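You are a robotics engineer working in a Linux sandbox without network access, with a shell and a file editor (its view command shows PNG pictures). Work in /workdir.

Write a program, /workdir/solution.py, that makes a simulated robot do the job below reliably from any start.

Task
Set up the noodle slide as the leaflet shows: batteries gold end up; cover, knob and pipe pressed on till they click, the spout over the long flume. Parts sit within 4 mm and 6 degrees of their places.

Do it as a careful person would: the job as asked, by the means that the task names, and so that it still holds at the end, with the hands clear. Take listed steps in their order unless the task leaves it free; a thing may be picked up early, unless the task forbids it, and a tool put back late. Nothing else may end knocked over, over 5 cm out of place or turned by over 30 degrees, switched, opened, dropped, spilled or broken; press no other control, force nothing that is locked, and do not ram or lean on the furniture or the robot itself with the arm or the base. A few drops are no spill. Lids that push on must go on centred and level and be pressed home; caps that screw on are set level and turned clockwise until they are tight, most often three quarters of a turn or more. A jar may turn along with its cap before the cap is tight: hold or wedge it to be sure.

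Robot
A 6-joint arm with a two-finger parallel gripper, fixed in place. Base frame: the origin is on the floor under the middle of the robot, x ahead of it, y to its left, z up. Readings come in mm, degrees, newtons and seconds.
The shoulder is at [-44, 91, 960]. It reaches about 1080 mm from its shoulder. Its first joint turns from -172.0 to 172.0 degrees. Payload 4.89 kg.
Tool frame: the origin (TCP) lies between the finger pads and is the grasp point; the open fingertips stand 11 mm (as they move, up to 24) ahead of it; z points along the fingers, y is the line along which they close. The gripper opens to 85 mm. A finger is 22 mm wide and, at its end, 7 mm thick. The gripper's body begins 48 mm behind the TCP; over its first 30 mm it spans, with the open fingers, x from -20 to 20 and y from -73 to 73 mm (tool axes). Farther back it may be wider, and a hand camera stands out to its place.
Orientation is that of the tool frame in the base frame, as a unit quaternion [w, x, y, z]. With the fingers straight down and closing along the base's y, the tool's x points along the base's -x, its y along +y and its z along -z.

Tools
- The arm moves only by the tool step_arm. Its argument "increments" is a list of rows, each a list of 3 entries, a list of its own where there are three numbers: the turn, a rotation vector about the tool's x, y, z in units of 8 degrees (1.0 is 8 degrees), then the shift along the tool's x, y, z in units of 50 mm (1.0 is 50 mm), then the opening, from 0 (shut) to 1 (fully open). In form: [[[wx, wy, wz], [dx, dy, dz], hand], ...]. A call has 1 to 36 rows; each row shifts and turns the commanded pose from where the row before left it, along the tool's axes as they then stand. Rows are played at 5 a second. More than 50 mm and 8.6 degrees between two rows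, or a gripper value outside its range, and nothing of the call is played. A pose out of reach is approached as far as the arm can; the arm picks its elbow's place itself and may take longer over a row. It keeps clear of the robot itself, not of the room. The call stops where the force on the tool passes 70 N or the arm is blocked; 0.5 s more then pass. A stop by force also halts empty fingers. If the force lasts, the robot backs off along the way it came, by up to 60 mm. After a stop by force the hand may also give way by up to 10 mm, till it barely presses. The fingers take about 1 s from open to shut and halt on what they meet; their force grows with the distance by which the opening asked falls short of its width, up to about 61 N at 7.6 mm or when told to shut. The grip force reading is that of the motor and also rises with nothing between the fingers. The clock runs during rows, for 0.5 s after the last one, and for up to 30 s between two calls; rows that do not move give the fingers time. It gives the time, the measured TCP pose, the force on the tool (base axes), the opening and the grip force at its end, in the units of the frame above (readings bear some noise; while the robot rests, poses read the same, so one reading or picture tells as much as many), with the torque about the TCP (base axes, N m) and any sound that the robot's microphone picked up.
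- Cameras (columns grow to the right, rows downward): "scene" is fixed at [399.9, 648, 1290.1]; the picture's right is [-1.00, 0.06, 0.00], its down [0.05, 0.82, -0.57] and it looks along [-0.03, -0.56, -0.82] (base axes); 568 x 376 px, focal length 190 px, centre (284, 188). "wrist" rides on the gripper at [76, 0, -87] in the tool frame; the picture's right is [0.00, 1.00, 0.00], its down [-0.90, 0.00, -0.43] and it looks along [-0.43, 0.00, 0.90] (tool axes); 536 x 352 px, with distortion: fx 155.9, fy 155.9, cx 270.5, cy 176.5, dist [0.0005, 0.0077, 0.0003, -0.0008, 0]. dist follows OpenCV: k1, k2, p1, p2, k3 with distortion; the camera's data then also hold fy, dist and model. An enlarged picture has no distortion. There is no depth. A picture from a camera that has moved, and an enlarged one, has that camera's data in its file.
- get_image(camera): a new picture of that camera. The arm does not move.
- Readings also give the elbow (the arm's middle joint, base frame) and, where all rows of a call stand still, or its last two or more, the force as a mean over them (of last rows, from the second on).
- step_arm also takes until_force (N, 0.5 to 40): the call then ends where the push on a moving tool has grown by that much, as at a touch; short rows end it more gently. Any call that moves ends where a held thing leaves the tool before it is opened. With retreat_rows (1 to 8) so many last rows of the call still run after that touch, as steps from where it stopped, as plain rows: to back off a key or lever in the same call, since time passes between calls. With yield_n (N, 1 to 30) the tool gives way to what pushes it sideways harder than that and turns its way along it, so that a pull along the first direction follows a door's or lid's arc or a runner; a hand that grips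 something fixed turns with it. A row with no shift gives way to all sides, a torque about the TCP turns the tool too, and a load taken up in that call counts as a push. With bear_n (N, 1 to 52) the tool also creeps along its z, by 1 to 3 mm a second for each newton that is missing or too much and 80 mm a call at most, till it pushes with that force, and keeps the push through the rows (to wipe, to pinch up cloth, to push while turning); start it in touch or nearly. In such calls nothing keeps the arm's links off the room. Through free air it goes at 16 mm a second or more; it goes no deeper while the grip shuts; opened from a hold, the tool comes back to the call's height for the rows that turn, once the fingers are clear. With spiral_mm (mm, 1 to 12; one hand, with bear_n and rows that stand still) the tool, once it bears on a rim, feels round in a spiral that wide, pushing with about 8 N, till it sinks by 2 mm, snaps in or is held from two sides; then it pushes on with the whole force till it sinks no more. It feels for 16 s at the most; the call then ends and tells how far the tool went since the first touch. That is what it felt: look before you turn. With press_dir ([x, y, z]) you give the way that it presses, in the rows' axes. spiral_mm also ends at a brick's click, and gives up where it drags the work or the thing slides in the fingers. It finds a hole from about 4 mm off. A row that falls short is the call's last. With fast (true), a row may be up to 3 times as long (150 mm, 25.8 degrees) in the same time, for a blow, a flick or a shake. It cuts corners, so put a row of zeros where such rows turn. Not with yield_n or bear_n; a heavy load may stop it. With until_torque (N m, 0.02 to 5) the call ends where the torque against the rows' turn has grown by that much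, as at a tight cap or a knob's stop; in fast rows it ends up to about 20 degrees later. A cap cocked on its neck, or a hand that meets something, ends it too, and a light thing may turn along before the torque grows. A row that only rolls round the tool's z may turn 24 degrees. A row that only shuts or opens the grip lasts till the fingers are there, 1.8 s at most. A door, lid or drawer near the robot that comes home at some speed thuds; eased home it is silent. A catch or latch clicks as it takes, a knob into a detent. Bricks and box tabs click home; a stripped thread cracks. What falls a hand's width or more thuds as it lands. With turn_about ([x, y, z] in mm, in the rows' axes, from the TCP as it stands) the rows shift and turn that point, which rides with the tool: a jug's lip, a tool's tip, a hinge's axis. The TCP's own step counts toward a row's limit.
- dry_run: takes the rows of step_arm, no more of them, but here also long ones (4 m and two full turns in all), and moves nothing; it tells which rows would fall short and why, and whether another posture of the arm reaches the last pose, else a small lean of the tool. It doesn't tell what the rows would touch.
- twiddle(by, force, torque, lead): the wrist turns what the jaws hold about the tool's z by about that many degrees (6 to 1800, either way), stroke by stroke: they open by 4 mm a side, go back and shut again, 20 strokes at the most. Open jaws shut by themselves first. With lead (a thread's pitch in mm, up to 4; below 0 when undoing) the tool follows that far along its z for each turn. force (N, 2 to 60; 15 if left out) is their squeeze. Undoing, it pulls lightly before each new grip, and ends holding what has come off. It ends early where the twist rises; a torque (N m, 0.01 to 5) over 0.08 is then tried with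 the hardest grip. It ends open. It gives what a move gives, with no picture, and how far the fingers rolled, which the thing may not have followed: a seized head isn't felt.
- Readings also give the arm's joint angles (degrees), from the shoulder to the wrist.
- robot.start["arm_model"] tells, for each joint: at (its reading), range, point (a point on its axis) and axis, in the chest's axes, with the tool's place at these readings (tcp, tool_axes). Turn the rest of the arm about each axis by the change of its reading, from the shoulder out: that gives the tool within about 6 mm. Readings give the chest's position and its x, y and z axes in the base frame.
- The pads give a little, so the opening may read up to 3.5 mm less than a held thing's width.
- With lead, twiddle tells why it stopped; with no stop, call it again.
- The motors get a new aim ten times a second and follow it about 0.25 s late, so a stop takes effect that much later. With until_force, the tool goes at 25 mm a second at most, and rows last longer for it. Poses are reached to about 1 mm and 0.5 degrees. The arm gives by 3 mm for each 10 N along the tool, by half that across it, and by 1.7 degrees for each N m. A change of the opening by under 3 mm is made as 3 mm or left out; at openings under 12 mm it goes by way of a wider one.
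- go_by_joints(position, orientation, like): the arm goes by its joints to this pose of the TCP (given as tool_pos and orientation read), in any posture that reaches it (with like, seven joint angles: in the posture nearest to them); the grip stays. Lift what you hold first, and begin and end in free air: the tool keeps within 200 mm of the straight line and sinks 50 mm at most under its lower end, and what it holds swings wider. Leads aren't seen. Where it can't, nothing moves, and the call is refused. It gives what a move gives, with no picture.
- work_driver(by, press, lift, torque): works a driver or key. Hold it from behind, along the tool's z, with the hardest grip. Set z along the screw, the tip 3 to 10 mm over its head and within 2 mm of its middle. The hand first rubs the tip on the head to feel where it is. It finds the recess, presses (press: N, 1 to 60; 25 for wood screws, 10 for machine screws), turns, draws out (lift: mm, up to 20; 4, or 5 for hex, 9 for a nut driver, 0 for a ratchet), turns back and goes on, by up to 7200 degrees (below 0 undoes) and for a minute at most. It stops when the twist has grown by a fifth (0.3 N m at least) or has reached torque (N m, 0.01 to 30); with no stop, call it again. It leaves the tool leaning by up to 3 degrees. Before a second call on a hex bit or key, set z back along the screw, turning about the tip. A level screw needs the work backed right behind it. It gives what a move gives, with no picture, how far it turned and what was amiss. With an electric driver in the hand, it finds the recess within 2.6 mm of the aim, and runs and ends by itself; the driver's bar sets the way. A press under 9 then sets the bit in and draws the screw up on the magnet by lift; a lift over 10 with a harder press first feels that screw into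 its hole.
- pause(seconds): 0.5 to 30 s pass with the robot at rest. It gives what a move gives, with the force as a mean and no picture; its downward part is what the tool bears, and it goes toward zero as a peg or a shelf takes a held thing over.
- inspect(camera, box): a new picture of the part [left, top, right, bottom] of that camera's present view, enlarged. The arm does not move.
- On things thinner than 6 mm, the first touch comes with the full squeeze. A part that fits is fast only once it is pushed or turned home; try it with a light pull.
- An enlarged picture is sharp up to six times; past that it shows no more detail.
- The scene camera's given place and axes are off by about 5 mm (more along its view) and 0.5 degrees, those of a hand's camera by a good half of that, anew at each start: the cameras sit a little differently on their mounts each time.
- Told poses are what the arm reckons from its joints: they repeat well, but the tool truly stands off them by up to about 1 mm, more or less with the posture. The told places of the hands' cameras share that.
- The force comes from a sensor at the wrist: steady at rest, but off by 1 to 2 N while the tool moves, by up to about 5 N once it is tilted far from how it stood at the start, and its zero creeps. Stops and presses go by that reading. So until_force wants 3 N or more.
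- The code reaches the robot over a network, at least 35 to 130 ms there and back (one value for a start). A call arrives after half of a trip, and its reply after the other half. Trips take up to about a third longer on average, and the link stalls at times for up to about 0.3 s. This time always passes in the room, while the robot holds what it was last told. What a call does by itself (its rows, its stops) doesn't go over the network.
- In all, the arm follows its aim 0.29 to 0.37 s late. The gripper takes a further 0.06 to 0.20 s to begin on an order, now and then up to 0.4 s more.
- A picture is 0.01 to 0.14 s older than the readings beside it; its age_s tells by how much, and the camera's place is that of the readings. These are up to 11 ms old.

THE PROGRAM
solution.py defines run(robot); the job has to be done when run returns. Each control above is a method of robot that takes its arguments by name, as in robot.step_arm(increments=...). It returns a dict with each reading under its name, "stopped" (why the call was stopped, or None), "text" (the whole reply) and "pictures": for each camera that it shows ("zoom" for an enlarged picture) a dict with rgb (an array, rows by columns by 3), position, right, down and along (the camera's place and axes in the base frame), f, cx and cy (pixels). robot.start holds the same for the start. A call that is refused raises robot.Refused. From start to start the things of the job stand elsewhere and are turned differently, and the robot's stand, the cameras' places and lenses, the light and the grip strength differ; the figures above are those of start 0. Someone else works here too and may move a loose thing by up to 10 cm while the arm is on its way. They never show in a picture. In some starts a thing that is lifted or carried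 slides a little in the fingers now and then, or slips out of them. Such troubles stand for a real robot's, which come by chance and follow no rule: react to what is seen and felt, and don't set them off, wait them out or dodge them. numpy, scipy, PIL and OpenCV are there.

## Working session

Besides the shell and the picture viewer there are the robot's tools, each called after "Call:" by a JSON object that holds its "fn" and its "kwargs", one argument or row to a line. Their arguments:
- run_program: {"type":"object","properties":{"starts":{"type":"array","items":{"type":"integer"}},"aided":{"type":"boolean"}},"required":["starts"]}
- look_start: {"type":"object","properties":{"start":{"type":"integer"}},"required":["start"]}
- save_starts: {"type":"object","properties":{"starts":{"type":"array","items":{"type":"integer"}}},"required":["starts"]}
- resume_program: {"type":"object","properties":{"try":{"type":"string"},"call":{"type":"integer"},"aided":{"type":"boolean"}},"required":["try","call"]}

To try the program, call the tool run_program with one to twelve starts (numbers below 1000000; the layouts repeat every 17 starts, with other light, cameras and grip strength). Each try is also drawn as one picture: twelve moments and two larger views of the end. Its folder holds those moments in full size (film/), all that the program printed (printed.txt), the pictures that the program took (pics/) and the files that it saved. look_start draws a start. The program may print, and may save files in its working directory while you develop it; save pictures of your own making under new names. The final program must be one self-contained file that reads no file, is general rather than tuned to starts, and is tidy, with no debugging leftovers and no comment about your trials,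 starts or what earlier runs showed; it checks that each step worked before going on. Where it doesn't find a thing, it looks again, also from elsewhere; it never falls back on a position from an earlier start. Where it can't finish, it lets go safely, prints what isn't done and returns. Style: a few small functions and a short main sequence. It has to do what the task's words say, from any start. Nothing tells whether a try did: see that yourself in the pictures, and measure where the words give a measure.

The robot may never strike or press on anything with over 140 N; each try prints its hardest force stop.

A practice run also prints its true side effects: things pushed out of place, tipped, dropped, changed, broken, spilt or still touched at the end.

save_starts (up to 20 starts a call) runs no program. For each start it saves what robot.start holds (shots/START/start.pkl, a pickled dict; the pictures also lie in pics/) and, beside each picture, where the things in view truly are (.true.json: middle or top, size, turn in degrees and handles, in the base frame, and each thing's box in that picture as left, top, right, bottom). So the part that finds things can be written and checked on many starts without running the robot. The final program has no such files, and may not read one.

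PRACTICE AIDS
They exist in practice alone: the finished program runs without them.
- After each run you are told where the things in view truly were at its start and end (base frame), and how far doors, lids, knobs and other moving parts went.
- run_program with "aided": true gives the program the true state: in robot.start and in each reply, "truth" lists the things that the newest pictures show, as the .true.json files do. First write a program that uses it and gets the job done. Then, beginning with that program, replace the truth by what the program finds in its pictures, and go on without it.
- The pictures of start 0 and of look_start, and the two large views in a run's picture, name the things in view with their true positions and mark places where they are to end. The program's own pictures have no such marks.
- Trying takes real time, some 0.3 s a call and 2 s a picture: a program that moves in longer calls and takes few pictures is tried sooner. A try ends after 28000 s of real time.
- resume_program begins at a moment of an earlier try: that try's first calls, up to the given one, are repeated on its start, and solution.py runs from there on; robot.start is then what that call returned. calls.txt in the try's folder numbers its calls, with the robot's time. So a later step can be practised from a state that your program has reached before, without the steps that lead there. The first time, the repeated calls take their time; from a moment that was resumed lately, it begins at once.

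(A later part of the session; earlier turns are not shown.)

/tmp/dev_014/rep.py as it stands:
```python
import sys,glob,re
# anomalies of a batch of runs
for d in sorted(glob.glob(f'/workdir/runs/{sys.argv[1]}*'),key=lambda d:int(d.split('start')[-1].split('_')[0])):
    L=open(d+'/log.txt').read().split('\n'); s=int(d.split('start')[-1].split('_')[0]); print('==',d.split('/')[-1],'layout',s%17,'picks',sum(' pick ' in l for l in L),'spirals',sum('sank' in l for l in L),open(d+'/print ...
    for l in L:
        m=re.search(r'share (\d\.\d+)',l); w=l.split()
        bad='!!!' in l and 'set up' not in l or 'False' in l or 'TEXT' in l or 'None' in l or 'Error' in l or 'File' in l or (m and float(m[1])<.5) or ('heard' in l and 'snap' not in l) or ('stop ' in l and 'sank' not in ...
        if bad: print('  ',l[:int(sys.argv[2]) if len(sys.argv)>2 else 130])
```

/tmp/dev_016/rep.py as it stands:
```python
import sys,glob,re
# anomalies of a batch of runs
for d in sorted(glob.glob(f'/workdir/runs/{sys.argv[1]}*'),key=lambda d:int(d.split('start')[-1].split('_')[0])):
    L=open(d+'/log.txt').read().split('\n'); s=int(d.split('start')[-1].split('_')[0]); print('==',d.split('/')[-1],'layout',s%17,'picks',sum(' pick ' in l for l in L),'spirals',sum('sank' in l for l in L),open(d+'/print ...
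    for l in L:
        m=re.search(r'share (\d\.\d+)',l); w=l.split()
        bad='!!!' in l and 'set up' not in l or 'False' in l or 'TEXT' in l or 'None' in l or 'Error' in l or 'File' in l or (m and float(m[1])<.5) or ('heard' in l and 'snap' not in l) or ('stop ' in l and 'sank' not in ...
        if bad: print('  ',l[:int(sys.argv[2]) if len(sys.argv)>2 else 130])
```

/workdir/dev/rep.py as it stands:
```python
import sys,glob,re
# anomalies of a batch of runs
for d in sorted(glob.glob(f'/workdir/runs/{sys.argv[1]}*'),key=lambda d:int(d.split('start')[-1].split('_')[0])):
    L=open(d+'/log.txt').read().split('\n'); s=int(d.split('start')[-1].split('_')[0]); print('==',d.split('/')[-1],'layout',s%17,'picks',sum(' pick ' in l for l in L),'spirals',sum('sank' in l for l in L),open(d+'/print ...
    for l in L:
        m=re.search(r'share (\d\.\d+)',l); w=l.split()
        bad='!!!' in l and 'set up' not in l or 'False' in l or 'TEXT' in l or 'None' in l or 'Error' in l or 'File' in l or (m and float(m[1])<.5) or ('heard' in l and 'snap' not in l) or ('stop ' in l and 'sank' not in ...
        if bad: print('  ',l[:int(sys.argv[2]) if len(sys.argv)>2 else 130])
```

```bash
cd /workdir && wc -l dev/p[0-9]_*.py && cat dev/mk.sh && python3 dev/rep.py 018 160 | head -150
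```

```text
   97 dev/p1_space.py
  249 dev/p2_shapes.py
   91 dev/p3_arm.py
  251 dev/p4_vision.py
  143 dev/p5_search.py
  202 dev/p6_robot.py
  243 dev/p7_look.py
  352 dev/p8_job.py
 1628 total
cd /workdir; cat dev/p[0-9]_*.py > solution.py; [ "$1" = final ] || cat dev/z_debug.py >> solution.py; python3 -m py_compile solution.py && wc -l solution.py
== 018_start62 layout 11 picks 19 spirals 1 cpu 243, 191 pictures
    193 c72    stop stopped in row 31: the held thing left the tool; the commanded pose is now the measured one 
    193 c72 !!! battery: the arm stopped in row 31: the held thing left the tool; the commanded pose is now the measured one
    224 c87 locate (battery, share 0.01, [94.5, 90.7]) [4s v34]
   1190 c514    stop stopped in row 15: the held thing left the tool; the commanded pose is now the measured one 
   1190 c514 !!! cup: the arm stopped in row 15: the held thing left the tool; the commanded pose is now the measured one
== 018_start63 layout 12 picks 18 spirals 2 cpu 231, 183 pictures
    613 c268 pick (short pillar, share 0.40, lean 0 slant 0 roll -86 w 23.5) [2s v90]
   1119 c483    heard thud F [0.4, 0.6, 1.1]
   1119 c483    stop stopped in row 11: the held thing left the tool; the commanded pose is now the measured one 
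   1119 c483 !!! cup: the arm stopped in row 11: the held thing left the tool; the commanded pose is now the measured one
   1150 c498 locate (cup, share 0.00, [139.9, 83.0]) [5s v165]
== 018_start64 layout 13 picks 19 spirals 2 cpu 245, 195 pictures
    353 c146    stop stopped in row 6: the held thing left the tool; the commanded pose is now the measured one 
    353 c146 !!! knob: the arm stopped in row 6: the held thing left the tool; the commanded pose is now the measured one
    385 c161 locate (knob, share 0.49, [248.7, 84.0]) [4s v55]
   1220 c520 !!! cup: the cup has moved
   1231 c526 !!! cup: the cup isnt where it was
== 018_start66 layout 15 picks 16 spirals 2 cpu 214, 171 pictures
== 018_start67 layout 16 picks 16 spirals 2 cpu 215, 172 pictures
== 018_start73 layout 5 picks 19 spirals 2 cpu 235, 194 pictures
   1328 c547 !!! cup: the cup has moved
   1339 c553 !!! cup: the cup isnt where it was
== 018_start76 layout 8 picks 15 spirals 2 cpu 225, 173 pictures
    130 c45 !!! battery: the battery has moved
    141 c51 !!! battery: the battery isnt where it was
== 018_start82 layout 14 picks 16 spirals 3 cpu 390, 241 pictures
    786 c352 !!! short flume: the short flume has moved
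    798 c358 !!! short flume: the short flume isnt where it was
    932 c413 !!! pipe: the pipe isnt where it was
   1176 c518    stop stopped in row 12: the held thing left the tool; the commanded pose is now the measured one 
   1176 c518 !!! cup: the arm stopped in row 12: the held thing left the tool; the commanded pose is now the measured one
   1210 c533 locate (cup, share 0.05, [327.3, 83.7]) [5s v175]
   1210 c533 !!! cup: no room to grip the cup
   1229 c539 !!! cup: no room to grip the cup
   1250 c545 locate (cup, share 0.08, [327.7, 84.2]) [7s v181]
   1250 c545 !!! cup: no room to grip the cup
   1271 c551 locate (cup, share 0.04, [327.1, 83.4]) [4s v184]
   1271 c551 !!! cup: no room to grip the cup
   1290 c557 !!! cup: no room to grip the cup
   1307 c563 locate (cup, share 0.02, [327.2, 84.1]) [4s v190]
   1307 c563 !!! cup: no room to grip the cup
   1325 c569 locate (cup, share 0.05, [327.2, 83.9]) [4s v193]
   1325 c569 !!! cup: no room to grip the cup
   1343 c575 !!! cup: no room to grip the cup
   1364 c581 locate (cup, share 0.09, [327.9, 84.1]) [4s v199]
   1364 c581 !!! cup: no room to grip the cup
   1383 c587 locate (cup, share 0.04, [327.3, 83.3]) [5s v202]
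   1383 c587 !!! cup: no room to grip the cup
   1402 c593 !!! cup: no room to grip the cup
   1420 c599 locate (cup, share 0.03, [327.8, 83.6]) [4s v208]
   1420 c599 !!! cup: no room to grip the cup
   1439 c605 locate (cup, share 0.05, [327.5, 84.0]) [4s v211]
   1439 c605 !!! cup: no room to grip the cup
   1457 c611 locate (cup, share 0.00, [328.1, 84.1]) [5s v214]
   1457 c611 !!! cup: no room to grip the cup
   1478 c617 locate (cup, share 0.09, [327.7, 84.0]) [4s v217]
   1478 c617 !!! cup: no room to grip the cup
   1496 c623 locate (cup, share 0.04, [327.0, 83.5]) [4s v220]
   1496 c623 !!! cup: no room to grip the cup
   1514 c629 locate (cup, share 0.03, [328.0, 83.4]) [5s v223]
   1514 c629 !!! cup: no room to grip the cup
   1533 c635 locate (cup, share 0.01, [327.9, 83.6]) [4s v226]
   1533 c635 !!! cup: no room to grip the cup
   1550 c641 locate (cup, share 0.05, [327.3, 83.9]) [4s v229]
   1550 c641 !!! cup: no room to grip the cup
   1568 c647 !!! cup: no room to grip the cup
   1587 c653 locate (cup, share 0.07, [327.7, 84.1]) [5s v235]
   1587 c653 !!! cup: no room to grip the cup
   1607 c659 locate (cup, share 0.05, [327.0, 83.5]) [4s v238]
   1607 c659 !!! cup: no room to grip the cup
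   1607 c659 !!! Stopped, as the cup couldnt be put in its place. Not done: cup.
== 018_start120 layout 1 picks 23 spirals 0 cpu 271, 213 pictures
    199 c75    stop stopped in row 28: the held thing left the tool; the commanded pose is now the measured one 
    199 c75 !!! battery: the arm stopped in row 28: the held thing left the tool; the commanded pose is now the measured one
    231 c90 locate (battery, share 0.00, [56.3, 90.4]) [3s v34]
    258 c96    stop stopped in row 35: the held thing left the tool; the commanded pose is now the measured one 
    258 c96 !!! battery: the arm stopped in row 35: the held thing left the tool; the commanded pose is now the measured one
    407 c159    stop stopped in row 18: the held thing left the tool; the commanded pose is now the measured one 
    407 c159 !!! cover: the arm stopped in row 18: the held thing left the tool; the commanded pose is now the measured one
    438 c174 locate (cover, share 0.32, [242.5, 68.4]) [5s v62]
    528 c220 locate (knob, share 0.47, [304.6, 84.5]) [5s v74]
    567 c237 locate (knob, share 0.48, [138.5, 90.4]) [4s v79]
== 018_start137 layout 1 picks 19 spirals 1 cpu 262, 194 pictures
    987 c419 !!! long flume: the long flume has moved
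   1003 c425 !!! long flume: the long flume isnt where it was
```

```bash
cd /workdir && cat dev/p8_job.py
```

```text
# ---------------------------------------------------------------- choosing grasps and places

HOVER, SEATINGS = 50, 2


class Grasp:
    """A way to take a pinch. Hold is the tool's pose in the part's frame, slant its angle to the part's axis, and
    squeezed the grasp that comes of it once the fingers have shut."""

    def __init__(self, pinch, pitched=0, depth_share=1):
        self.pinch, self.width, self.cost = pinch, pinch.width, pinch.cost + 4 * (1 - depth_share)
        self.hold = backed(pinch.frame @ pitch(pitched) @ DOWN, fingertip(pinch.width) - pinch.depth * depth_share)
        self.slant = round(lean_of(self.hold))
        self.squeezed = Grasp(pinch.ends_in) if pinch.ends_in else self
        self.is_exact = self.squeezed is self


@cache
def grasps(kind):
    """All grasps of a kind but those with which the hand would reach below the standing part's foot."""
    variants = list(product(range(-135, 136, 15), (1, .5, .1)))
    every = [Grasp(pinch, *variant) for pinch in kind.pinches for variant in ([()] if pinch.ends_in else variants)]
    hands = {width: box_corners(hand_boxes(width)) for width in {grasp.width for grasp in every}}
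    return [grasp for grasp in every if grasp.slant > 80 or apply(grasp.hold, hands[grasp.width])[..., 2].min() > 1.2]


class Planner:
    """Weighs grasps and places for one part while nothing moves. A cost is infinite where the hand doesn't fit."""

    def __init__(self, room, part):
        self.room, self.part, self.rooms = room, part, {}

    def room_at(self, tool, width):
        """The cost of coming to a pose with open fingers, or of leaving it, and the best opening for that."""
        key = (tool.round(2) + 0).tobytes(), width
        if key not in self.rooms:
            options = [(np.inf, width)]
            if reachable(tool) and reachable(backed(tool, HOVER)):
                for play in (10, 6, 3.5):
                    opening = min(width + 2 * play, FULL_OPENING)
                    stages = [(0, opening), (0, width), (HOVER / 2, opening), (HOVER, opening)]
                    gap = min(self.room.hand_clearance(backed(tool, back), w, self.part) for back, w in stages)
                    if gap > 1.2:
                        options.append((.3 * (10 - play) + max(0, 7 - gap) ** 2 / 6 + (roll_of(tool) / 130) ** 2, opening))
                    if gap > 7 or gap < -8:
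                        break
            self.rooms[key] = min(options)
        return self.rooms[key]

    def fits_hand(self, grasp):
        skin = apply(inverse(grasp.hold), self.part.kind.shape.skin)
        stages = [(0, grasp.width + 5), (0, grasp.width + 20), (15, grasp.width + 12), (30, grasp.width + 12)]
        return all(gap_between(skin + UP * back, hand_boxes(min(w, FULL_OPENING))) > .5 for back, w in stages)

    @cached_property
    def seats(self):
        return [self.room.base @ self.part.seat @ spin(turn) for turn in self.part.kind.spins]

    @cached_property
    def free_spots(self):
        """Points on the board with room round them, the roomy, near and handy ones first."""
        room, near = self.room, self.part.middle if self.part.hold is None else self.room.arm.tool[:3, 3]
        half = min(self.part.kind.shape.box[1, 0], 55)
        spots = apply(room.board, [(x, y, 0) for x in range(-400, 401, 40) for y in range(-120, 121, 30)
                                   if max(abs(x) - 440, abs(y) - 165) < -half - 20])
        others = KDTree(np.vstack([apply(T, shape.skin)[:, :2] for shape, T in room.things(self.part)]))
        gaps = others.query(spots[:, :2])[0] - half
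        awkward = np.maximum(abs(length((spots - WAIST)[:, :2]) - 610) - 130, 0)
        order = np.argsort(length(spots - near) / 100 - np.minimum(gaps, 60) / 20 + awkward / 25)
        return spots[order[gaps[order] > 12]]

    def to_seat(self, hold, width):
        """The cost, goal and opening for seating the part with this hold."""
        if lean_of(self.seats[0] @ hold) > 33:
            return np.inf, None, width
        lift = UP * (self.part.kind.lead + 15)
        goals = [goal for goal in self.seats if reachable(shifted(goal @ hold, lift))]
        options = [(*self.room_at(goal @ hold, width), goal) for goal in goals]
        cost, opening, goal = min(options, key=lambda option: option[0], default=(np.inf, width, None))
        return cost, goal, opening

    def can_stand_up(self, goal):
        """Whether a part that lies at the goal could be taken so that it can then be set upright."""
        options = [grasp for grasp in grasps(self.part.kind) if grasp.squeezed.slant <= 60]
        leans = lean_of(goal @ np.array([grasp.hold for grasp in options]))
        order = np.argsort(abs(leans - 40) / 3 + [grasp.cost + grasp.slant / 10 for grasp in options] + 100 * (leans > 55))
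        return any(self.room_at(goal @ grasp.hold, grasp.width)[0] < 8 and self.fits_hand(grasp)
                   and self.to_spot(grasp.squeezed.hold, grasp.squeezed.width)[0] < np.inf
                   for grasp in (options[i] for i in order[:25] if leans[i] <= 55))

    def spot_for(self, hold, width, attitude, rise=0, is_good=None):
        """The same for setting it down on a free spot in this attitude. The hand's room is judged higher by rise."""
        shape = self.part.kind.shape
        attitude = shifted(attitude, -UP * apply(attitude, shape.corners)[:, 2].min())
        outward = heading((attitude @ hold)[:3, 2] - attitude[:3, 2])
        for rank, spot in enumerate(self.free_spots[:30]):
            for turn in (0, 30, -30, 60, -60, 90, -90, 135, -135, 180):
                goal = pose(spot) @ spin(heading(spot - WAIST) - outward + turn) @ attitude
                above = shifted(goal, UP * 20)
                if reachable(above @ hold) and self.room.clearance(above, shape.box[None], self.part) > 12:
                    cost, opening = self.room_at(shifted(goal @ hold, UP * rise), width)
                    if cost < 6 + rank / 5 and (is_good is None or is_good(goal)):
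                        return cost + rank / 20, goal, opening
        return np.inf, None, width

    def to_spot(self, hold, width):
        """A spot where the part stands upright if the hold allows that, and else lies ready to be stood up."""
        if lean_of(hold) <= 80:
            return self.spot_for(hold, width, np.eye(4))
        lying = min((pose(turn=hold[:3, 1] * turn) for turn in (-90, 90)), key=lambda T: lean_of(T @ hold))
        if np.ptp(apply(lying, self.part.kind.shape.corners)[:, 2]) > 75:
            return np.inf, None, width
        return self.spot_for(hold, width, lying, is_good=self.can_stand_up)

    def to_any_spot(self, hold, width):
        """A spot for a part that has shifted in the fingers: they may meet the board first, and it may hang askew."""
        standing = self.spot_for(hold, width, np.eye(4), rise=6)
        if standing[0] < np.inf:
            return standing
        return self.spot_for(hold, width, pose(turn=turn_onto(hold[:3, 2], -UP)), rise=6)

    def destination(self, may_seat):
        """Where the held part is to go, the opening to let it go with, and whether that is its seat."""
        for plan in [self.to_seat] * may_seat + [self.to_spot, self.to_any_spot]:
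            cost, goal, opening = plan(self.part.hold, self.room.arm.opening)
            if cost < np.inf:
                return goal, opening, plan == self.to_seat
        raise Trouble(f"no room to set the {self.part.kind.name} down")

    def best_grasp(self, options, onward):
        """The cheapest of the (cost, grasp) options together with what follows it, and its opening."""
        best, tried = (np.inf, None, None), 0
        for cost, grasp in sorted(options, key=lambda option: option[0]):
            if cost >= best[0] or tried > (40 if best[1] else 150):
                break
            extra, opening = self.room_at(self.part.pose @ grasp.hold, grasp.width)
            if cost + extra < best[0] and self.fits_hand(grasp):
                tried += 1
                total = cost + extra + onward(grasp.squeezed.hold, grasp.squeezed.width)[0]
                best = min(best, (total, grasp, opening), key=lambda option: option[0])
        return best[1:]

    def grasp(self):
        """A grasp that can seat the part, or else one that can set it down better, and its opening."""
        every = grasps(self.part.kind)
        leans = lean_of(self.part.pose @ np.array([grasp.hold for grasp in every]))
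        handy = [(g, g.cost + 8 * self.part.misses.count(g.pinch), lean) for g, lean in zip(every, leans) if lean < 58]
        grasp, opening = self.best_grasp([(cost + (lean / 15) ** 2 + g.slant / 4, g) for g, cost, lean in handy
                                          if g.slant <= 30 and lean < 42 and g.is_exact], self.to_seat)
        if grasp is None:
            grasp, opening = self.best_grasp([(cost + (lean / 25) ** 2 + (g.slant / 25) ** 2 + 15 * (g.slant > 80), g)
                                              for g, cost, lean in handy], self.to_spot)
        if grasp is None:
            raise Trouble(f"no room to grip the {self.part.kind.name}")
        return grasp, opening


# ---------------------------------------------------------------- handling

def pick(room, part):
    arm, kind = room.arm, part.kind
    grasp, arm.asked = Planner(room, part).grasp()
    room.travel(backed(part.pose @ grasp.hold, HOVER))
    views = [arm.view(part.middle, kind.shape.radius + 15)]
    found = fitted(kind.shape, part.pose, views, room.screens(part), 4, (3, 3, .1, .1, .1, 3))
    if found.share < SURE or length(apply(found.pose, kind.shape.middle) - part.middle) > 4:
        raise Trouble(f"the {kind.name} has moved")
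    part.pose = found.pose
    tool = part.pose @ grasp.hold
    arm.move(backed(tool, HOVER - 10))
    opening, squeezed = arm.asked, grasp.squeezed
    if not arm.feel(tool, 6, 5):
        arm.grip(squeezed.width - kind.squeeze)
        if arm.is_pinching and squeezed.width - 4.5 < arm.opening < grasp.width + 2.5:
            x, _, z = apply(inverse(tool), arm.tool[:3, 3])
            part.pose, part.hold, part.has_clicked = None, squeezed.hold @ pose((x, 0, z)), False
            part.deliveries = 0 if grasp.is_exact else SEATINGS
            return
    part.misses.append(grasp.pinch)
    withdraw(arm, opening)
    raise Trouble(f"the fingers missed the {kind.name}")


def withdraw(arm, opening):
    arm.grip(opening)
    arm.move(backed(arm.tool, HOVER), stride=12)


SLIPS = [*(pose((0, 0, slide), (0, swing, 0)) for swing in (-24, -12, -5, 0, 5, 12, 24) for slide in (0, 7)),
         *(pose(turn=(0, swing, 0)) for swing in (-70, -55, -40, 40, 55, 70)),
         *(pose(turn=(roll, 0, 0)) for roll in (-18, -9, 9, 18))]


def measure_hold(room, part):
    """Measures how the part lies in the fingers, between which it can slide and swing. Tells whether it was seen."""
    arm, shape = room.arm, part.kind.shape
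    expected, pads = arm.tool @ inverse(part.hold), arm.tool @ pose((0, 0, 12))
    views = [arm.view(apply(expected, shape.middle), shape.radius + 15)]
    options = views, room.screens(part), 6, (3, 1.2, 3, .7, 2, 2), arm.tool[:3, :3]
    found = fitted(shape, expected, *options)
    if found.share < .75:
        rivals = [fitted(shape, pads @ slip @ inverse(pads) @ expected, *options) for slip in SLIPS]
        clearly_better = [r for r in rivals if r.share > max(found.share + .2, .5) and r.lines > found.lines / 2]
        found = max(clearly_better, key=lambda rival: rival.share, default=found)
    if found.share > SURE:
        part.hold = inverse(found.pose) @ arm.tool
    return found.share > SURE


def lower(room, part, goal, lead):
    """Lowers the held part onto its goal, feeling round if it meets a rim. Tells whether it got there."""
    arm, slack = room.arm, np.clip(lead / 2, 2.5, 5) if lead else 7

    def height():
        return (arm.tool @ inverse(part.hold))[2, 3] - goal[2, 3] - 2 * part.kind.clicks

    arm.move(shifted(goal @ part.hold, UP * (lead + 10)))
    arm.feel(shifted(goal @ part.hold, UP * -6))
    if 2 < height() < lead - 5:
        arm.feel(shifted(goal @ part.hold, UP * -6), 6)
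    if lead and height() > slack:
        arm.feel_round()
    return height() < slack + 1


def release(room, part, opening):
    part.pose, part.hold = room.arm.tool @ inverse(part.hold), None
    withdraw(room.arm, opening)


def deliver(room, part):
    """Takes the held part to its seat, or to a free spot if it has to be gripped anew. If that has failed too, it is
    set down there by feel alone."""
    part.deliveries += 1
    may_seat, is_strict = part.deliveries <= SEATINGS, part.deliveries <= SEATINGS + 1
    arm, goal = room.arm, None
    for _ in range(4):
        hovered = goal
        goal, opening, is_seat = Planner(room, part).destination(may_seat)
        if hovered is not None and length(goal[:3, 3] - hovered[:3, 3]) < 60:
            break
        room.carry(shifted(goal @ part.hold, UP * (part.kind.lead * is_seat + 20)))
        if not measure_hold(room, part) and is_strict:
            raise Trouble(f"the {part.kind.name} isn't to be seen in the fingers")
        if is_seat and not check_base(room, [arm.view(goal[:3, 3], 130)]):
            may_seat = False
    clicks, above = arm.clicks, arm.tool
    if not lower(room, part, goal, part.kind.lead * is_seat) and is_strict:
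        arm.move(above, stride=10)
        raise Trouble(f"the {part.kind.name} doesn't go down into its place")
    part.has_clicked = is_seat and arm.clicks > clicks
    release(room, part, opening)


def press_home(room, part):
    """Presses on the part with the shut fingers, harder and harder and with no push to the side, till it clicks."""
    arm = room.arm
    top = apply(part.pose, UP * part.kind.shape.corners[:, 2].max())
    tools = [pose(top + UP * fingertip(0)) @ spin(turn) @ DOWN for turn in range(0, 360, 30)]
    tool = max(filter(reachable, tools), key=lambda T: room.hand_clearance(T, 0, part) - abs(roll_of(T)) / 50)
    arm.grip(0)
    room.travel(backed(tool, 25))
    arm.move(backed(tool, 6))
    unloaded, clicks = arm.force, arm.clicks
    arm.feel(backed(tool, -4))
    for push in range(8, 62, 4):
        arm.rest()
        if arm.clicks > clicks:
            break
        excess = arm.force - unloaded - UP * push
        arm.play([shifted(arm.tool, np.clip(excess * (.1, .1, .25), -2.5, 2.5))])
    arm.move(backed(tool, 45), stride=8)
    part.has_clicked = arm.clicks > clicks


def recover(room):
    """After a trouble: notes a part that has left the fingers."""
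    arm, part = room.arm, room.held
    if part:
        arm.rest()
        if not arm.is_pinching:
            part.lose(arm.tool[:3, 3].copy())
            withdraw(arm, arm.opening + 20)


def let_go(room):
    """Sets a held part down on a free spot or, failing that, right where it is."""
    try:
        if room.held:
            room.held.deliveries = SEATINGS + 1
            deliver(room, room.held)
    except Trouble:
        recover(room)
        if room.held:
            room.arm.feel(shifted(room.arm.tool, UP * -300))
            release(room, room.held, room.arm.opening + 20)


def choose(room, name, seat, turn):
    """The part for a seat: one that is on it already, or else those of its kind in turn."""
    find_lost(room)
    spare = sorted((p for p in room.parts if p.kind.name == name and p not in room.installed), key=lambda p: p.middle[0])
    near = [p for p in spare if length((p.middle - (room.base @ seat)[:3, 3])[:2]) < 25]
    part = near[0] if near else spare[turn % len(spare)]
    part.seat = seat
    return part


def install(room, name, seat):
    """Does one step of the leaflet, and repeats what went wrong till the part is seen in its seat."""
    troubles = 0
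    for _ in range(24):
        part = room.held or choose(room, name, seat, troubles // 3)
        try:
            if room.held:
                deliver(room, part)
                continue
            locate(room, part, troubles)
            if is_seated(room, part) and part.kind.clicks and not part.has_clicked:
                press_home(room, part)
                if part.has_clicked:
                    continue
            elif is_seated(room, part):
                return room.installed.append(part)
            pick(room, part)
        except Trouble as trouble:
            print(f"{name}: {trouble}")
            troubles += 1
            recover(room)
    raise Trouble(f"the {name} couldn't be put in its place")


def open_steps(room):
    return [(name, seat) for name, seat in STEPS if not any(part.seat is seat for part in room.installed)]


def run(robot):
    room = Room(robot)
    try:
        calibrate(room)
        for _ in range(2 * len(STEPS)):
            if not open_steps(room):
                review(room)
            if not open_steps(room):
                return print("The noodle slide is set up.")
            install(room, *open_steps(room)[0])
        raise Trouble("parts keep leaving their places")
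    except Trouble as trouble:
        print(f"Stopped, as {trouble}. Not done: {', '.join(name for name, _ in open_steps(room))}.")
        let_go(room)
```

```bash
cd /workdir && cat dev/p1_space.py dev/p2_shapes.py dev/p3_arm.py
```

```text
"""Sets up the noodle slide in the leaflet's order.

Every part is found by fitting its model to the hand camera's pictures, taken with a grasp that suits both where it
lies and where it goes, measured again in the fingers, seated by feel, and looked at once more in its place.
Lengths are in mm and angles in degrees. A pose is a 4 x 4 matrix in the robot's base frame.
"""
from contextlib import suppress
from dataclasses import dataclass, field
from functools import cache, cached_property
from itertools import product, repeat

import cv2
import numpy as np
from scipy import ndimage
from scipy.linalg import block_diag
from scipy.spatial import KDTree
from scipy.spatial.transform import Rotation

# ---------------------------------------------------------------- poses

UP = np.array([0., 0., 1.])


class Trouble(Exception):
    """A step didn't go as planned."""


class FellShort(Trouble):
    """The arm stopped short of a pose, with nothing in its way."""


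def pose(at=(0, 0, 0), turn=(0, 0, 0)):
    """The pose with this place and this rotation vector."""
    T = np.eye(4)
    T[:3, :3], T[:3, 3] = cv2.Rodrigues(np.radians(np.array(turn, float)))[0], at
    return T


def spin(angle):
    return pose(turn=(0, 0, angle))


def pitch(angle):
    return pose(turn=(0, angle, 0))


def inverse(T):
    back = np.eye(4)
    back[:3, :3], back[:3, 3] = T[:3, :3].T, -T[:3, 3] @ T[:3, :3]
    return back


def apply(T, points):
    return np.asarray(points, float) @ T[:3, :3].T + T[:3, 3]


def shifted(T, by):
    moved = T.copy()
    moved[:3, 3] += by
    return moved


def turned(T, turn, about):
    return pose(about, turn) @ shifted(T, -np.asarray(about))


def turn_of(T):
    return Rotation.from_matrix(T[:3, :3]).as_rotvec(degrees=True)


def length(v):
    return np.linalg.norm(v, axis=-1)


def angle_between(a, b):
    return np.degrees(np.arctan2(length(np.cross(a, b)), np.dot(a, b)))


def tilt_of(T):
    return angle_between(T[:3, 2], UP)


def turn_onto(a, b):
    """The shortest turn that brings direction a onto direction b."""
    axis = np.cross(a, b)
    return axis / max(length(axis), 1e-9) * angle_between(a, b)


def heading(v):
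    return np.degrees(np.arctan2(v[1], v[0]))


def wrapped(angle):
    return (angle + 180) % 360 - 180


DOWN = pitch(180)


# ---------------------------------------------------------------- models of the parts

GREY, WHITE, RED, GOLD, LIME, GREEN, BLUE, BLUE_OR_WHITE, WOOD = COLOURS = range(9)


@dataclass
class Piece:
    """A surface through rings of corners; it faces outward where the rings run anticlockwise and rise."""
    rings: np.ndarray
    colour: int

    @property
    def corners(self):
        return self.rings.reshape(-1, 3)

    @property
    def faces(self):
        rings, n = self.rings.shape[:2]
        a = np.arange((rings - 1) * n)
        b = a - a % n + (a + 1) % n
        return np.r_[np.c_[a, b, b + n], np.c_[a, b + n, a + n]]


def lathe(colour, profile, at=np.eye(4), sides=24):
    """A round piece from its profile of (radius, height)."""
    a = np.arange(sides) * 2 * np.pi / sides
    rings = [np.c_[np.cos(a), np.sin(a), np.ones(sides)] * (max(r, .01), max(r, .01), z) for r, z in profile]
    return Piece(apply(at, rings), colour)


def oblong(colour, profile, at=np.eye(4)):
    """A four-sided piece from its profile of (half length, half width, height)."""
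    signs = np.array([(-1, -1, 1), (1, -1, 1), (1, 1, 1), (-1, 1, 1)])
    return Piece(apply(at, [signs * (max(x, .01), max(y, .01), z) for x, y, z in profile]), colour)


def block(colour, x, y, z):
    half = (x[1] - x[0]) / 2, (y[1] - y[0]) / 2
    profile = [(0, 0, z[0]), (*half, z[0]), (*half, z[1]), (0, 0, z[1])]
    return oblong(colour, profile, pose((np.mean(x), np.mean(y), 0)))


def peg(colour, x, y, radius, foot, top, bevel=1.):
    profile = [(radius, foot), (radius, top - bevel), (radius - bevel, top), (0, top)]
    return lathe(colour, profile, pose((x, y, 0)), 16)


def ring(x, y, inner, outer):
    return lathe(WHITE, [(outer, 16), (outer, 19.6), (inner, 19.6), (inner, 16)], pose((x, y, 0)), 48)


TROUGH = pose((0, 0, 48), (0, 6, 0))


def flume(colour, back, front, span):
    """A sloping U-shaped trough, closed at the back, on two sockets that are span apart."""
    a = np.linspace(0, np.pi, 11)
    outer, inner = (np.r_[[(-r - .5, 0)], np.c_[-np.cos(a) * r, -7.4 - np.sin(a) * r], [(r + .5, 0)]] for r in (18.8, 15.8))
    shut, midway = outer / 1e4, (outer + inner) / 2
    cuts = [(back, shut * 10, shut), (back, outer, shut), (back + 4, outer, shut), (back + 4, outer, inner),
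            (front, outer, inner), (front, midway * 1.0005, midway * .9995)]
    rings = [np.c_[np.full(26, x), np.r_[outside, inside[::-1]]] for x, outside, inside in cuts]
    feet = [lathe(colour, [(6.5, 0), (15.6, 0), (15.6, 14), (8, 23 - x * .105)], pose((x, 0, 0)), 20)
            for x in (-span / 2, span / 2)]
    return [Piece(apply(TROUGH, rings), colour), *feet]


def pillar(colour, height):
    body = lathe(colour, [(7, 0), (12, 0), (12, height), (0, height)])
    return [body, peg(colour, 0, 0, 5, height, height + 11, 2)]


class Shape:
    """A rigid model. Its origin is the middle of its foot and its z axis points up when it stands."""

    def __init__(self, pieces):
        self.pieces = pieces
        starts = np.cumsum([0] + [len(p.corners) for p in pieces])
        self.corners = np.vstack([p.corners for p in pieces])
        self.faces = np.vstack([p.faces + start for p, start in zip(pieces, starts)])
        self.face_colours = np.concatenate([np.full(len(p.faces), p.colour) for p in pieces])
        self.box = np.array([self.corners.min(0), self.corners.max(0)])
        self.middle = self.box.mean(0)
        self.radius = length(self.corners - self.middle).max()

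    @cached_property
    def edges(self):
        """The edges that can show as lines: their ends, their two faces, and whether they are creases."""
        a, b, c = self.corners[self.faces].transpose(1, 0, 2)
        normals = np.cross(b - a, c - a)
        normals /= np.maximum(length(normals), 1e-12)[:, None]
        beside = {}
        for face, (i, j, k) in enumerate(self.faces.tolist()):
            for ends in ((i, j), (j, k), (k, i)):
                beside.setdefault(tuple(sorted(ends)), []).append(face)
        ends, sides = np.array(list(beside)), np.array([(f[0], f[-1]) for f in beside.values()])
        flatness = np.where(sides[:, 0] == sides[:, 1], 0, (normals[sides[:, 0]] * normals[sides[:, 1]]).sum(1))
        keep = (flatness < .9999) & (length(self.corners[ends[:, 0]] - self.corners[ends[:, 1]]) > .3)
        return ends[keep], sides[keep], flatness[keep] < .8

    @cached_property
    def patches(self):
        """Equal patches that make up the surface: their middles, their areas as outward vectors, their colours."""
        corners, chance = self.corners[self.faces], np.random.default_rng(0)
        areas = np.cross(corners[:, 1] - corners[:, 0], corners[:, 2] - corners[:, 0]) / 2
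        size = length(areas).sum() / 300
        face = np.searchsorted(np.cumsum(length(areas)), (np.arange(300) + .5) * size)
        middles = (corners[face] * chance.dirichlet((1, 1, 1), 300)[..., None]).sum(1)
        return middles, areas[face] * size / length(areas[face])[:, None], self.face_colours[face]

    @cached_property
    def skin(self):
        """Points all over the surface, about 3 mm apart."""
        points = []
        for a, b, c in self.corners[self.faces]:
            n = int(max(length(b - a), length(c - b), length(a - c)) / 2) + 1
            u, v = np.array([(i, j) for i in range(n + 1) for j in range(n + 1 - i)]).T / n
            points.append(a + u[:, None] * (b - a) + v[:, None] * (c - a))
        points = np.vstack(points)
        return points[np.unique(np.round(points / 2.5), axis=0, return_index=True)[1]]


BOARD_THICKNESS, PLATE, HOUSING = 12, 16, 56
WELLS = [(-149.5, 26), (-118.5, 26)]
LIGHT_PEGS = [(46, 20.6), (108.4, 62.2)]
DARK_PEGS = [(-60, 75), (45, 75)]
CUP_RINGS = [(60, -72), (132, -72)]
BASIN_RING, SHAFT, OUTLET = (-40, -45), (140, 0), (-145, 78)

BOARD = Shape([block(WOOD, (-440, 440), (-165, 165), (-BOARD_THICKNESS, 0))])
LEAFLET = Shape([block(WHITE, (-214, 214), (0, 4), (-14, 292))])
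BASE = Shape([block(GREY, (-170, 170), (-110, 110), (2, PLATE)), block(GREY, (-168, -100), (4, 104), (PLATE, HOUSING)),
              *[lathe(GREY, [(13.75, HOUSING), (0, HOUSING)], pose((*xy, 0))) for xy in WELLS],
              *[peg(LIME, *xy, 6, PLATE, 33, 1.5) for xy in LIGHT_PEGS],
              *[peg(GREEN, *xy, 6, PLATE, 33, 1.5) for xy in DARK_PEGS],
              peg(WHITE, *OUTLET, 6, HOUSING, 68), peg(WHITE, *SHAFT, 3, PLATE, 25.5, .7),
              ring(*BASIN_RING, 47.1, 51.1), *[ring(*xy, 24.1, 28.1) for xy in CUP_RINGS]])
BATTERY = Shape([lathe(BLUE, [(0, 0), (13, 0), (13, 33)]), lathe(GOLD, [(13, 33), (13, 47.7), (0, 47.7)])])
KNOB = Shape([lathe(RED, [(0, 8), (3.8, 8), (3.8, 0), (13, 0), (13, 16), (11, 18), (0, 18)])])
COVER = Shape([oblong(WHITE, [(0, 0, 22.6), (30, 15, 22.6), (30, 15, 0), (33, 18, 0), (33, 18, 25.6), (0, 0, 25.6)])])
BASIN = Shape([lathe(GOLD, [(0, 0), (45, 0), (45, 5.5), (60, 20), (60, 48), (57, 48), (57, 21), (42, 6), (0, 6)],
                     sides=40)])
STRAINER = Shape([lathe(WHITE, [(0, 0), (48.4, 0), (55, 21.6), (61.2, 21.6), (61.2, 24.5), (52.5, 24.5), (48.8, 2.4),
                                (0, 2.4)], sides=40), peg(WHITE, 0, 0, 8, 2.4, 36, 2)])
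SHORT_PILLAR, TALL_PILLAR = Shape(pillar(LIME, 48)), Shape(pillar(GREEN, 105))
SHORT_SIZE, LONG_SIZE = (-85, 113, 75), (-105.5, 134.5, 105)
SHORT_FLUME, LONG_FLUME = Shape(flume(LIME, *SHORT_SIZE)), Shape(flume(GREEN, *LONG_SIZE))
PIPE = Shape([lathe(GOLD, [(7, 0), (18, 0), (18, 12), (11, 12)]), lathe(GOLD, [(11, 12), (11, 150), (0, 150)]),
              lathe(GOLD, [(7, 10), (7, 53.5), (0, 53.5)], pose((0, 0, 142), (0, 95, 0)), 16)])
CUP = Shape([lathe(BLUE, [(0, 0), (22.3, 0), (27.8, 46.3)], sides=32),
             lathe(BLUE_OR_WHITE, [(27.8, 46.3), (26.6, 46.3)], sides=32),
             lathe(WHITE, [(26.6, 46.3), (21, 11), (20, 7.5), (17.5, 5), (14, 4), (0, 4)], sides=32)])


# ---------------------------------------------------------------- the kinds of parts, and the leaflet's steps

ANY_TURN, HALF_TURNS, ONE_WAY = range(0, 360, 10), (0, 180), (0,)


@dataclass(eq=False)
class Pinch:
    """A place to grip: the fingers close along the frame's y and their tips pass its origin by depth. Where the part
    gives way to the squeeze, it ends up in another pinch."""
    frame: np.ndarray
    width: float
    depth: float
    cost: float = 0
    ends_in: "Pinch" = None


def pinches(point, width, depth, turns=ANY_TURN, cost=0):
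    return [Pinch(pose(point) @ spin(turn), width, depth, cost) for turn in turns]


def wall_pinch(rim, cant, turn, cost):
    """Fingers that are canted against a flume's wall roll the flume till the wall lies flat between them."""
    aside = 12 * np.tan(np.radians(cant))
    frame = rim @ pose(turn=(-cant, 0, 0)) @ pose((0, aside / 2, 0)) @ spin(turn)
    return Pinch(frame, 3 + aside, 12, cost + cant / 4, wall_pinch(rim, 0, turn, cost) if cant else None)


def flume_pinches(back, front, span):
    """Across the trough; for a flume that lies far off or has fallen over, also on a wall or on a foot."""
    found = [pinch for x in (-span / 2, span / 2) for pinch in pinches((x, 0, 7), 30, 7, (90, 270), 6)]
    for x in (13, -20, 46, -50, 76, back + 18, front - 14):
        found += pinches((x, 0, 44 - .105 * x), 38, 12, HALF_TURNS, abs(x - 13) / 12)
        for side, cant, turn in product(HALF_TURNS, (19, 34), HALF_TURNS):
            rim = TROUGH @ pose((x, 0, 0)) @ spin(side) @ pose((0, 17.8, 0), (-6, 0, 0))
            found.append(wall_pinch(rim, cant, turn, abs(x - 13) / 12))
    return found


@dataclass(eq=False)
class Kind:
    """Spins are the turns about z that leave a part the same, lies are the (tilt, roll) at which it may rest, and
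    lead is how far it goes down into its seat."""
    name: str
    shape: Shape
    colours: tuple
    spins: tuple
    lies: list
    pinches: list
    lead: float
    clicks: bool = False
    squeeze: float = 10


ROUND_LIES = [(0, 0), (20, 0), (90, 0), (180, 0)]
FLUME_LIES = [(0, 0), (85, 90), (85, -90), (180, 0)]
KINDS = {kind.name: kind for kind in [
    Kind("basin", BASIN, (GOLD,), ANY_TURN, [(0, 0), (180, 0)],
         [Pinch(spin(turn) @ p.frame, 3, 12) for turn in ANY_TURN for p in pinches((0, 58.5, 40), 3, 12, HALF_TURNS)], 4),
    Kind("strainer", STRAINER, (WHITE,), ANY_TURN, [(0, 0), (170, 0)], pinches((0, 0, 26), 16, 12), 25),
    Kind("long flume", LONG_FLUME, (GREEN,), ONE_WAY, FLUME_LIES, flume_pinches(*LONG_SIZE), 11),
    Kind("short flume", SHORT_FLUME, (LIME,), ONE_WAY, FLUME_LIES, flume_pinches(*SHORT_SIZE), 11),
    Kind("pipe", PIPE, (GOLD,), ONE_WAY, [(0, 0), *product([90], range(0, 360, 30))],
         [p for z in (125, 100, 75, 50) for p in pinches((0, 0, z), 22, 8, cost=(125 - z) / 60)], 12, clicks=True),
    Kind("tall pillar", TALL_PILLAR, (GREEN,), ANY_TURN, [(0, 0), (90, 0)],
         pinches((0, 0, 90), 24, 10) + pinches((0, 0, 60), 24, 10, cost=1), 17),
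    Kind("short pillar", SHORT_PILLAR, (LIME,), ANY_TURN, [(0, 0), (90, 0)], pinches((0, 0, 38), 24, 10), 17),
    Kind("battery", BATTERY, (GOLD, BLUE), ANY_TURN, ROUND_LIES, pinches((0, 0, 40), 26, 5) + pinches((0, 0, 12), 26, 5, cost=3), 30),
    Kind("cup", CUP, (BLUE,), ANY_TURN, ROUND_LIES, pinches((0, 0, 42), 56, 12) + pinches((0, 0, 12), 49, 8, cost=3), 4,
         squeeze=6),
    Kind("knob", KNOB, (RED,), ANY_TURN, ROUND_LIES,
         [p for z, cost in ((11, 0), (15, 2), (4, 3)) for p in pinches((0, 0, z), 26, 6, cost=cost)], 10, clicks=True),
    Kind("cover", COVER, (WHITE,), HALF_TURNS, [(0, 0), *product([20], (0, 45, 90, 135)), (90, 0), (90, 90), (180, 0)],
         [p for z, cost in ((16, 0), (8, 3)) for width, turns in ((36, HALF_TURNS), (66, (90, 270)))
          for p in pinches((0, 0, z), width, 8, turns, cost + 2 * (width > 36))], 20, clicks=True)]}


def flume_seat(pegs, height):
    closed, opened = np.array(pegs)
    return pose((*(closed + opened) / 2, PLATE + height)) @ spin(heading(opened - closed))


STEPS = [*[("battery", pose((*xy, 26))) for xy in WELLS],
         ("cover", pose((*np.mean(WELLS, 0), HOUSING))),
         ("knob", pose((*SHAFT, PLATE))),
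         ("basin", pose((*BASIN_RING, PLATE))),
         ("strainer", pose((*BASIN_RING, 42))),
         *[("short pillar", pose((*xy, PLATE))) for xy in LIGHT_PEGS],
         *[("tall pillar", pose((*xy, PLATE))) for xy in DARK_PEGS],
         ("short flume", flume_seat(LIGHT_PEGS[::-1], 48)),
         ("long flume", flume_seat(DARK_PEGS, 105)),
         ("pipe", pose((*OUTLET, HOUSING))),
         *[("cup", pose((*xy, PLATE))) for xy in CUP_RINGS]]
COVERED = ("battery", "basin", "short pillar", "tall pillar")


# ---------------------------------------------------------------- the arm's shape and reach

FULL_OPENING = 85.
CAMERA = pose((76, 0, -87)) @ pitch(-25.5) @ spin(90)
WAIST, SIDE_STEP, ARM_SPAN, WRIST_STEP, HAND_LENGTH = np.array([60., 0., 960.]), 134., 817., 100., 242.


def fingertip(opening):
    """How far the fingertips stand ahead of the TCP."""
    return 24 - 57.15 * (1 - np.sqrt(1 - (opening / 114.3 - .105) ** 2))


def finger_boxes(opening):
    """Boxes round the fingers and their links, as (low corner, high corner) in the tool's frame."""
    y, z = opening / 2, fingertip(opening)
    wide = max(y + 32, 70)
    one = np.array([[(-11, y, z - 38), (11, y + 7.5, z)],
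                    [(-9, y + 7, z - 40), (9, y + 14.5, z - 5)],
                    [(-14, y + 1, z - 56), (14, y + 22, z - 32)],
                    [(-19, y - 4, z - 58), (19, y + 33, z - 39)],
                    [(-19, y, -48), (19, (y + 33 + wide) / 2, z - 52)],
                    [(-20, 0, -90), (20, wide + 2, -48)]])
    return np.r_[one, np.sort(one * (1, -1, 1), axis=1)]


def hand_boxes(opening):
    """Boxes round the whole hand with its camera."""
    body = [[(-57, -24, -125), (0, 24, -76)], [(0, -16, -125), (100, 16, -76)], [(-40, -40, -290), (40, 40, -86)]]
    return np.r_[finger_boxes(opening), body]


def box_corners(boxes):
    return np.array([list(product(*box.T)) for box in boxes])


def wrist(tool):
    """For a pose of the tool: the wrist's three joints, the direction of the arm's pitch axes, and the roll."""
    centre = tool[:3, 3] - HAND_LENGTH * tool[:3, 2]
    out = centre - WAIST
    waist = np.arctan2(out[1], out[0]) - np.arcsin(min(1, SIDE_STEP / length(out[:2])))
    side = np.array([-np.sin(waist), np.cos(waist), 0])
    back = np.cross(side, tool[:3, 2])
    back /= length(back)
    joints = np.array([centre, centre + WRIST_STEP * back, centre + WRIST_STEP * back - SIDE_STEP * side])
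    return joints, side, heading((back @ tool[:3, 0], -back @ tool[:3, 1]))


def roll_of(tool):
    return wrist(tool)[2]


def lean_of(tool):
    return np.degrees(np.arccos(np.clip(-tool[..., 2, 2], -1, 1)))


def reachable(tool, spare=12):
    joints, side, roll = wrist(tool)
    inboard = length(joints[:, :2] - WAIST[:2]).min()
    return (length(joints[2] - WAIST) < ARM_SPAN - spare and inboard > 180 + spare and abs(roll) < 172 - spare
            and abs(side @ tool[:3, 2]) < .85 - spare / 200)


def within_reach(tool):
    """The pose, shifted toward the robot or away from it as far as the arm needs."""
    outward = spin(heading(tool[:3, 3] - WAIST))[:3, 0]
    nearest_first = (shifted(tool, outward * shift) for shift in sorted(range(-300, 301, 10), key=abs))
    return next((T for T in nearest_first if reachable(T, 4)), tool)


def backed(tool, distance):
    return tool @ pose((0, 0, -distance))


def lean_and_yaw(tool):
    """The tool's orientation as a lean from straight down and a yaw that doesn't pass the last joint's stop."""
    lean = turn_onto(-UP, tool[:3, 2])
    yaw = heading(-(pose(turn=-lean) @ tool)[:3, 0])
    _, side, roll = wrist(tool)
    expected = heading(side) - 90 - roll
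    return lean, expected + wrapped(yaw - expected)


def way(start, end, stride=30., swing=6.):
    """Poses along the straight way between two poses of the tool."""
    (lean0, yaw0), (lean1, yaw1) = lean_and_yaw(start), lean_and_yaw(end)
    shift = end[:3, 3] - start[:3, 3]
    steps = int(max(length(shift) / stride, (length(lean1 - lean0) + abs(yaw1 - yaw0)) / swing)) + 1
    return [pose(start[:3, 3] + s * shift, lean0 + s * (lean1 - lean0)) @ spin(yaw0 + s * (yaw1 - yaw0)) @ DOWN
            for s in np.arange(1, steps + 1) / steps]
```

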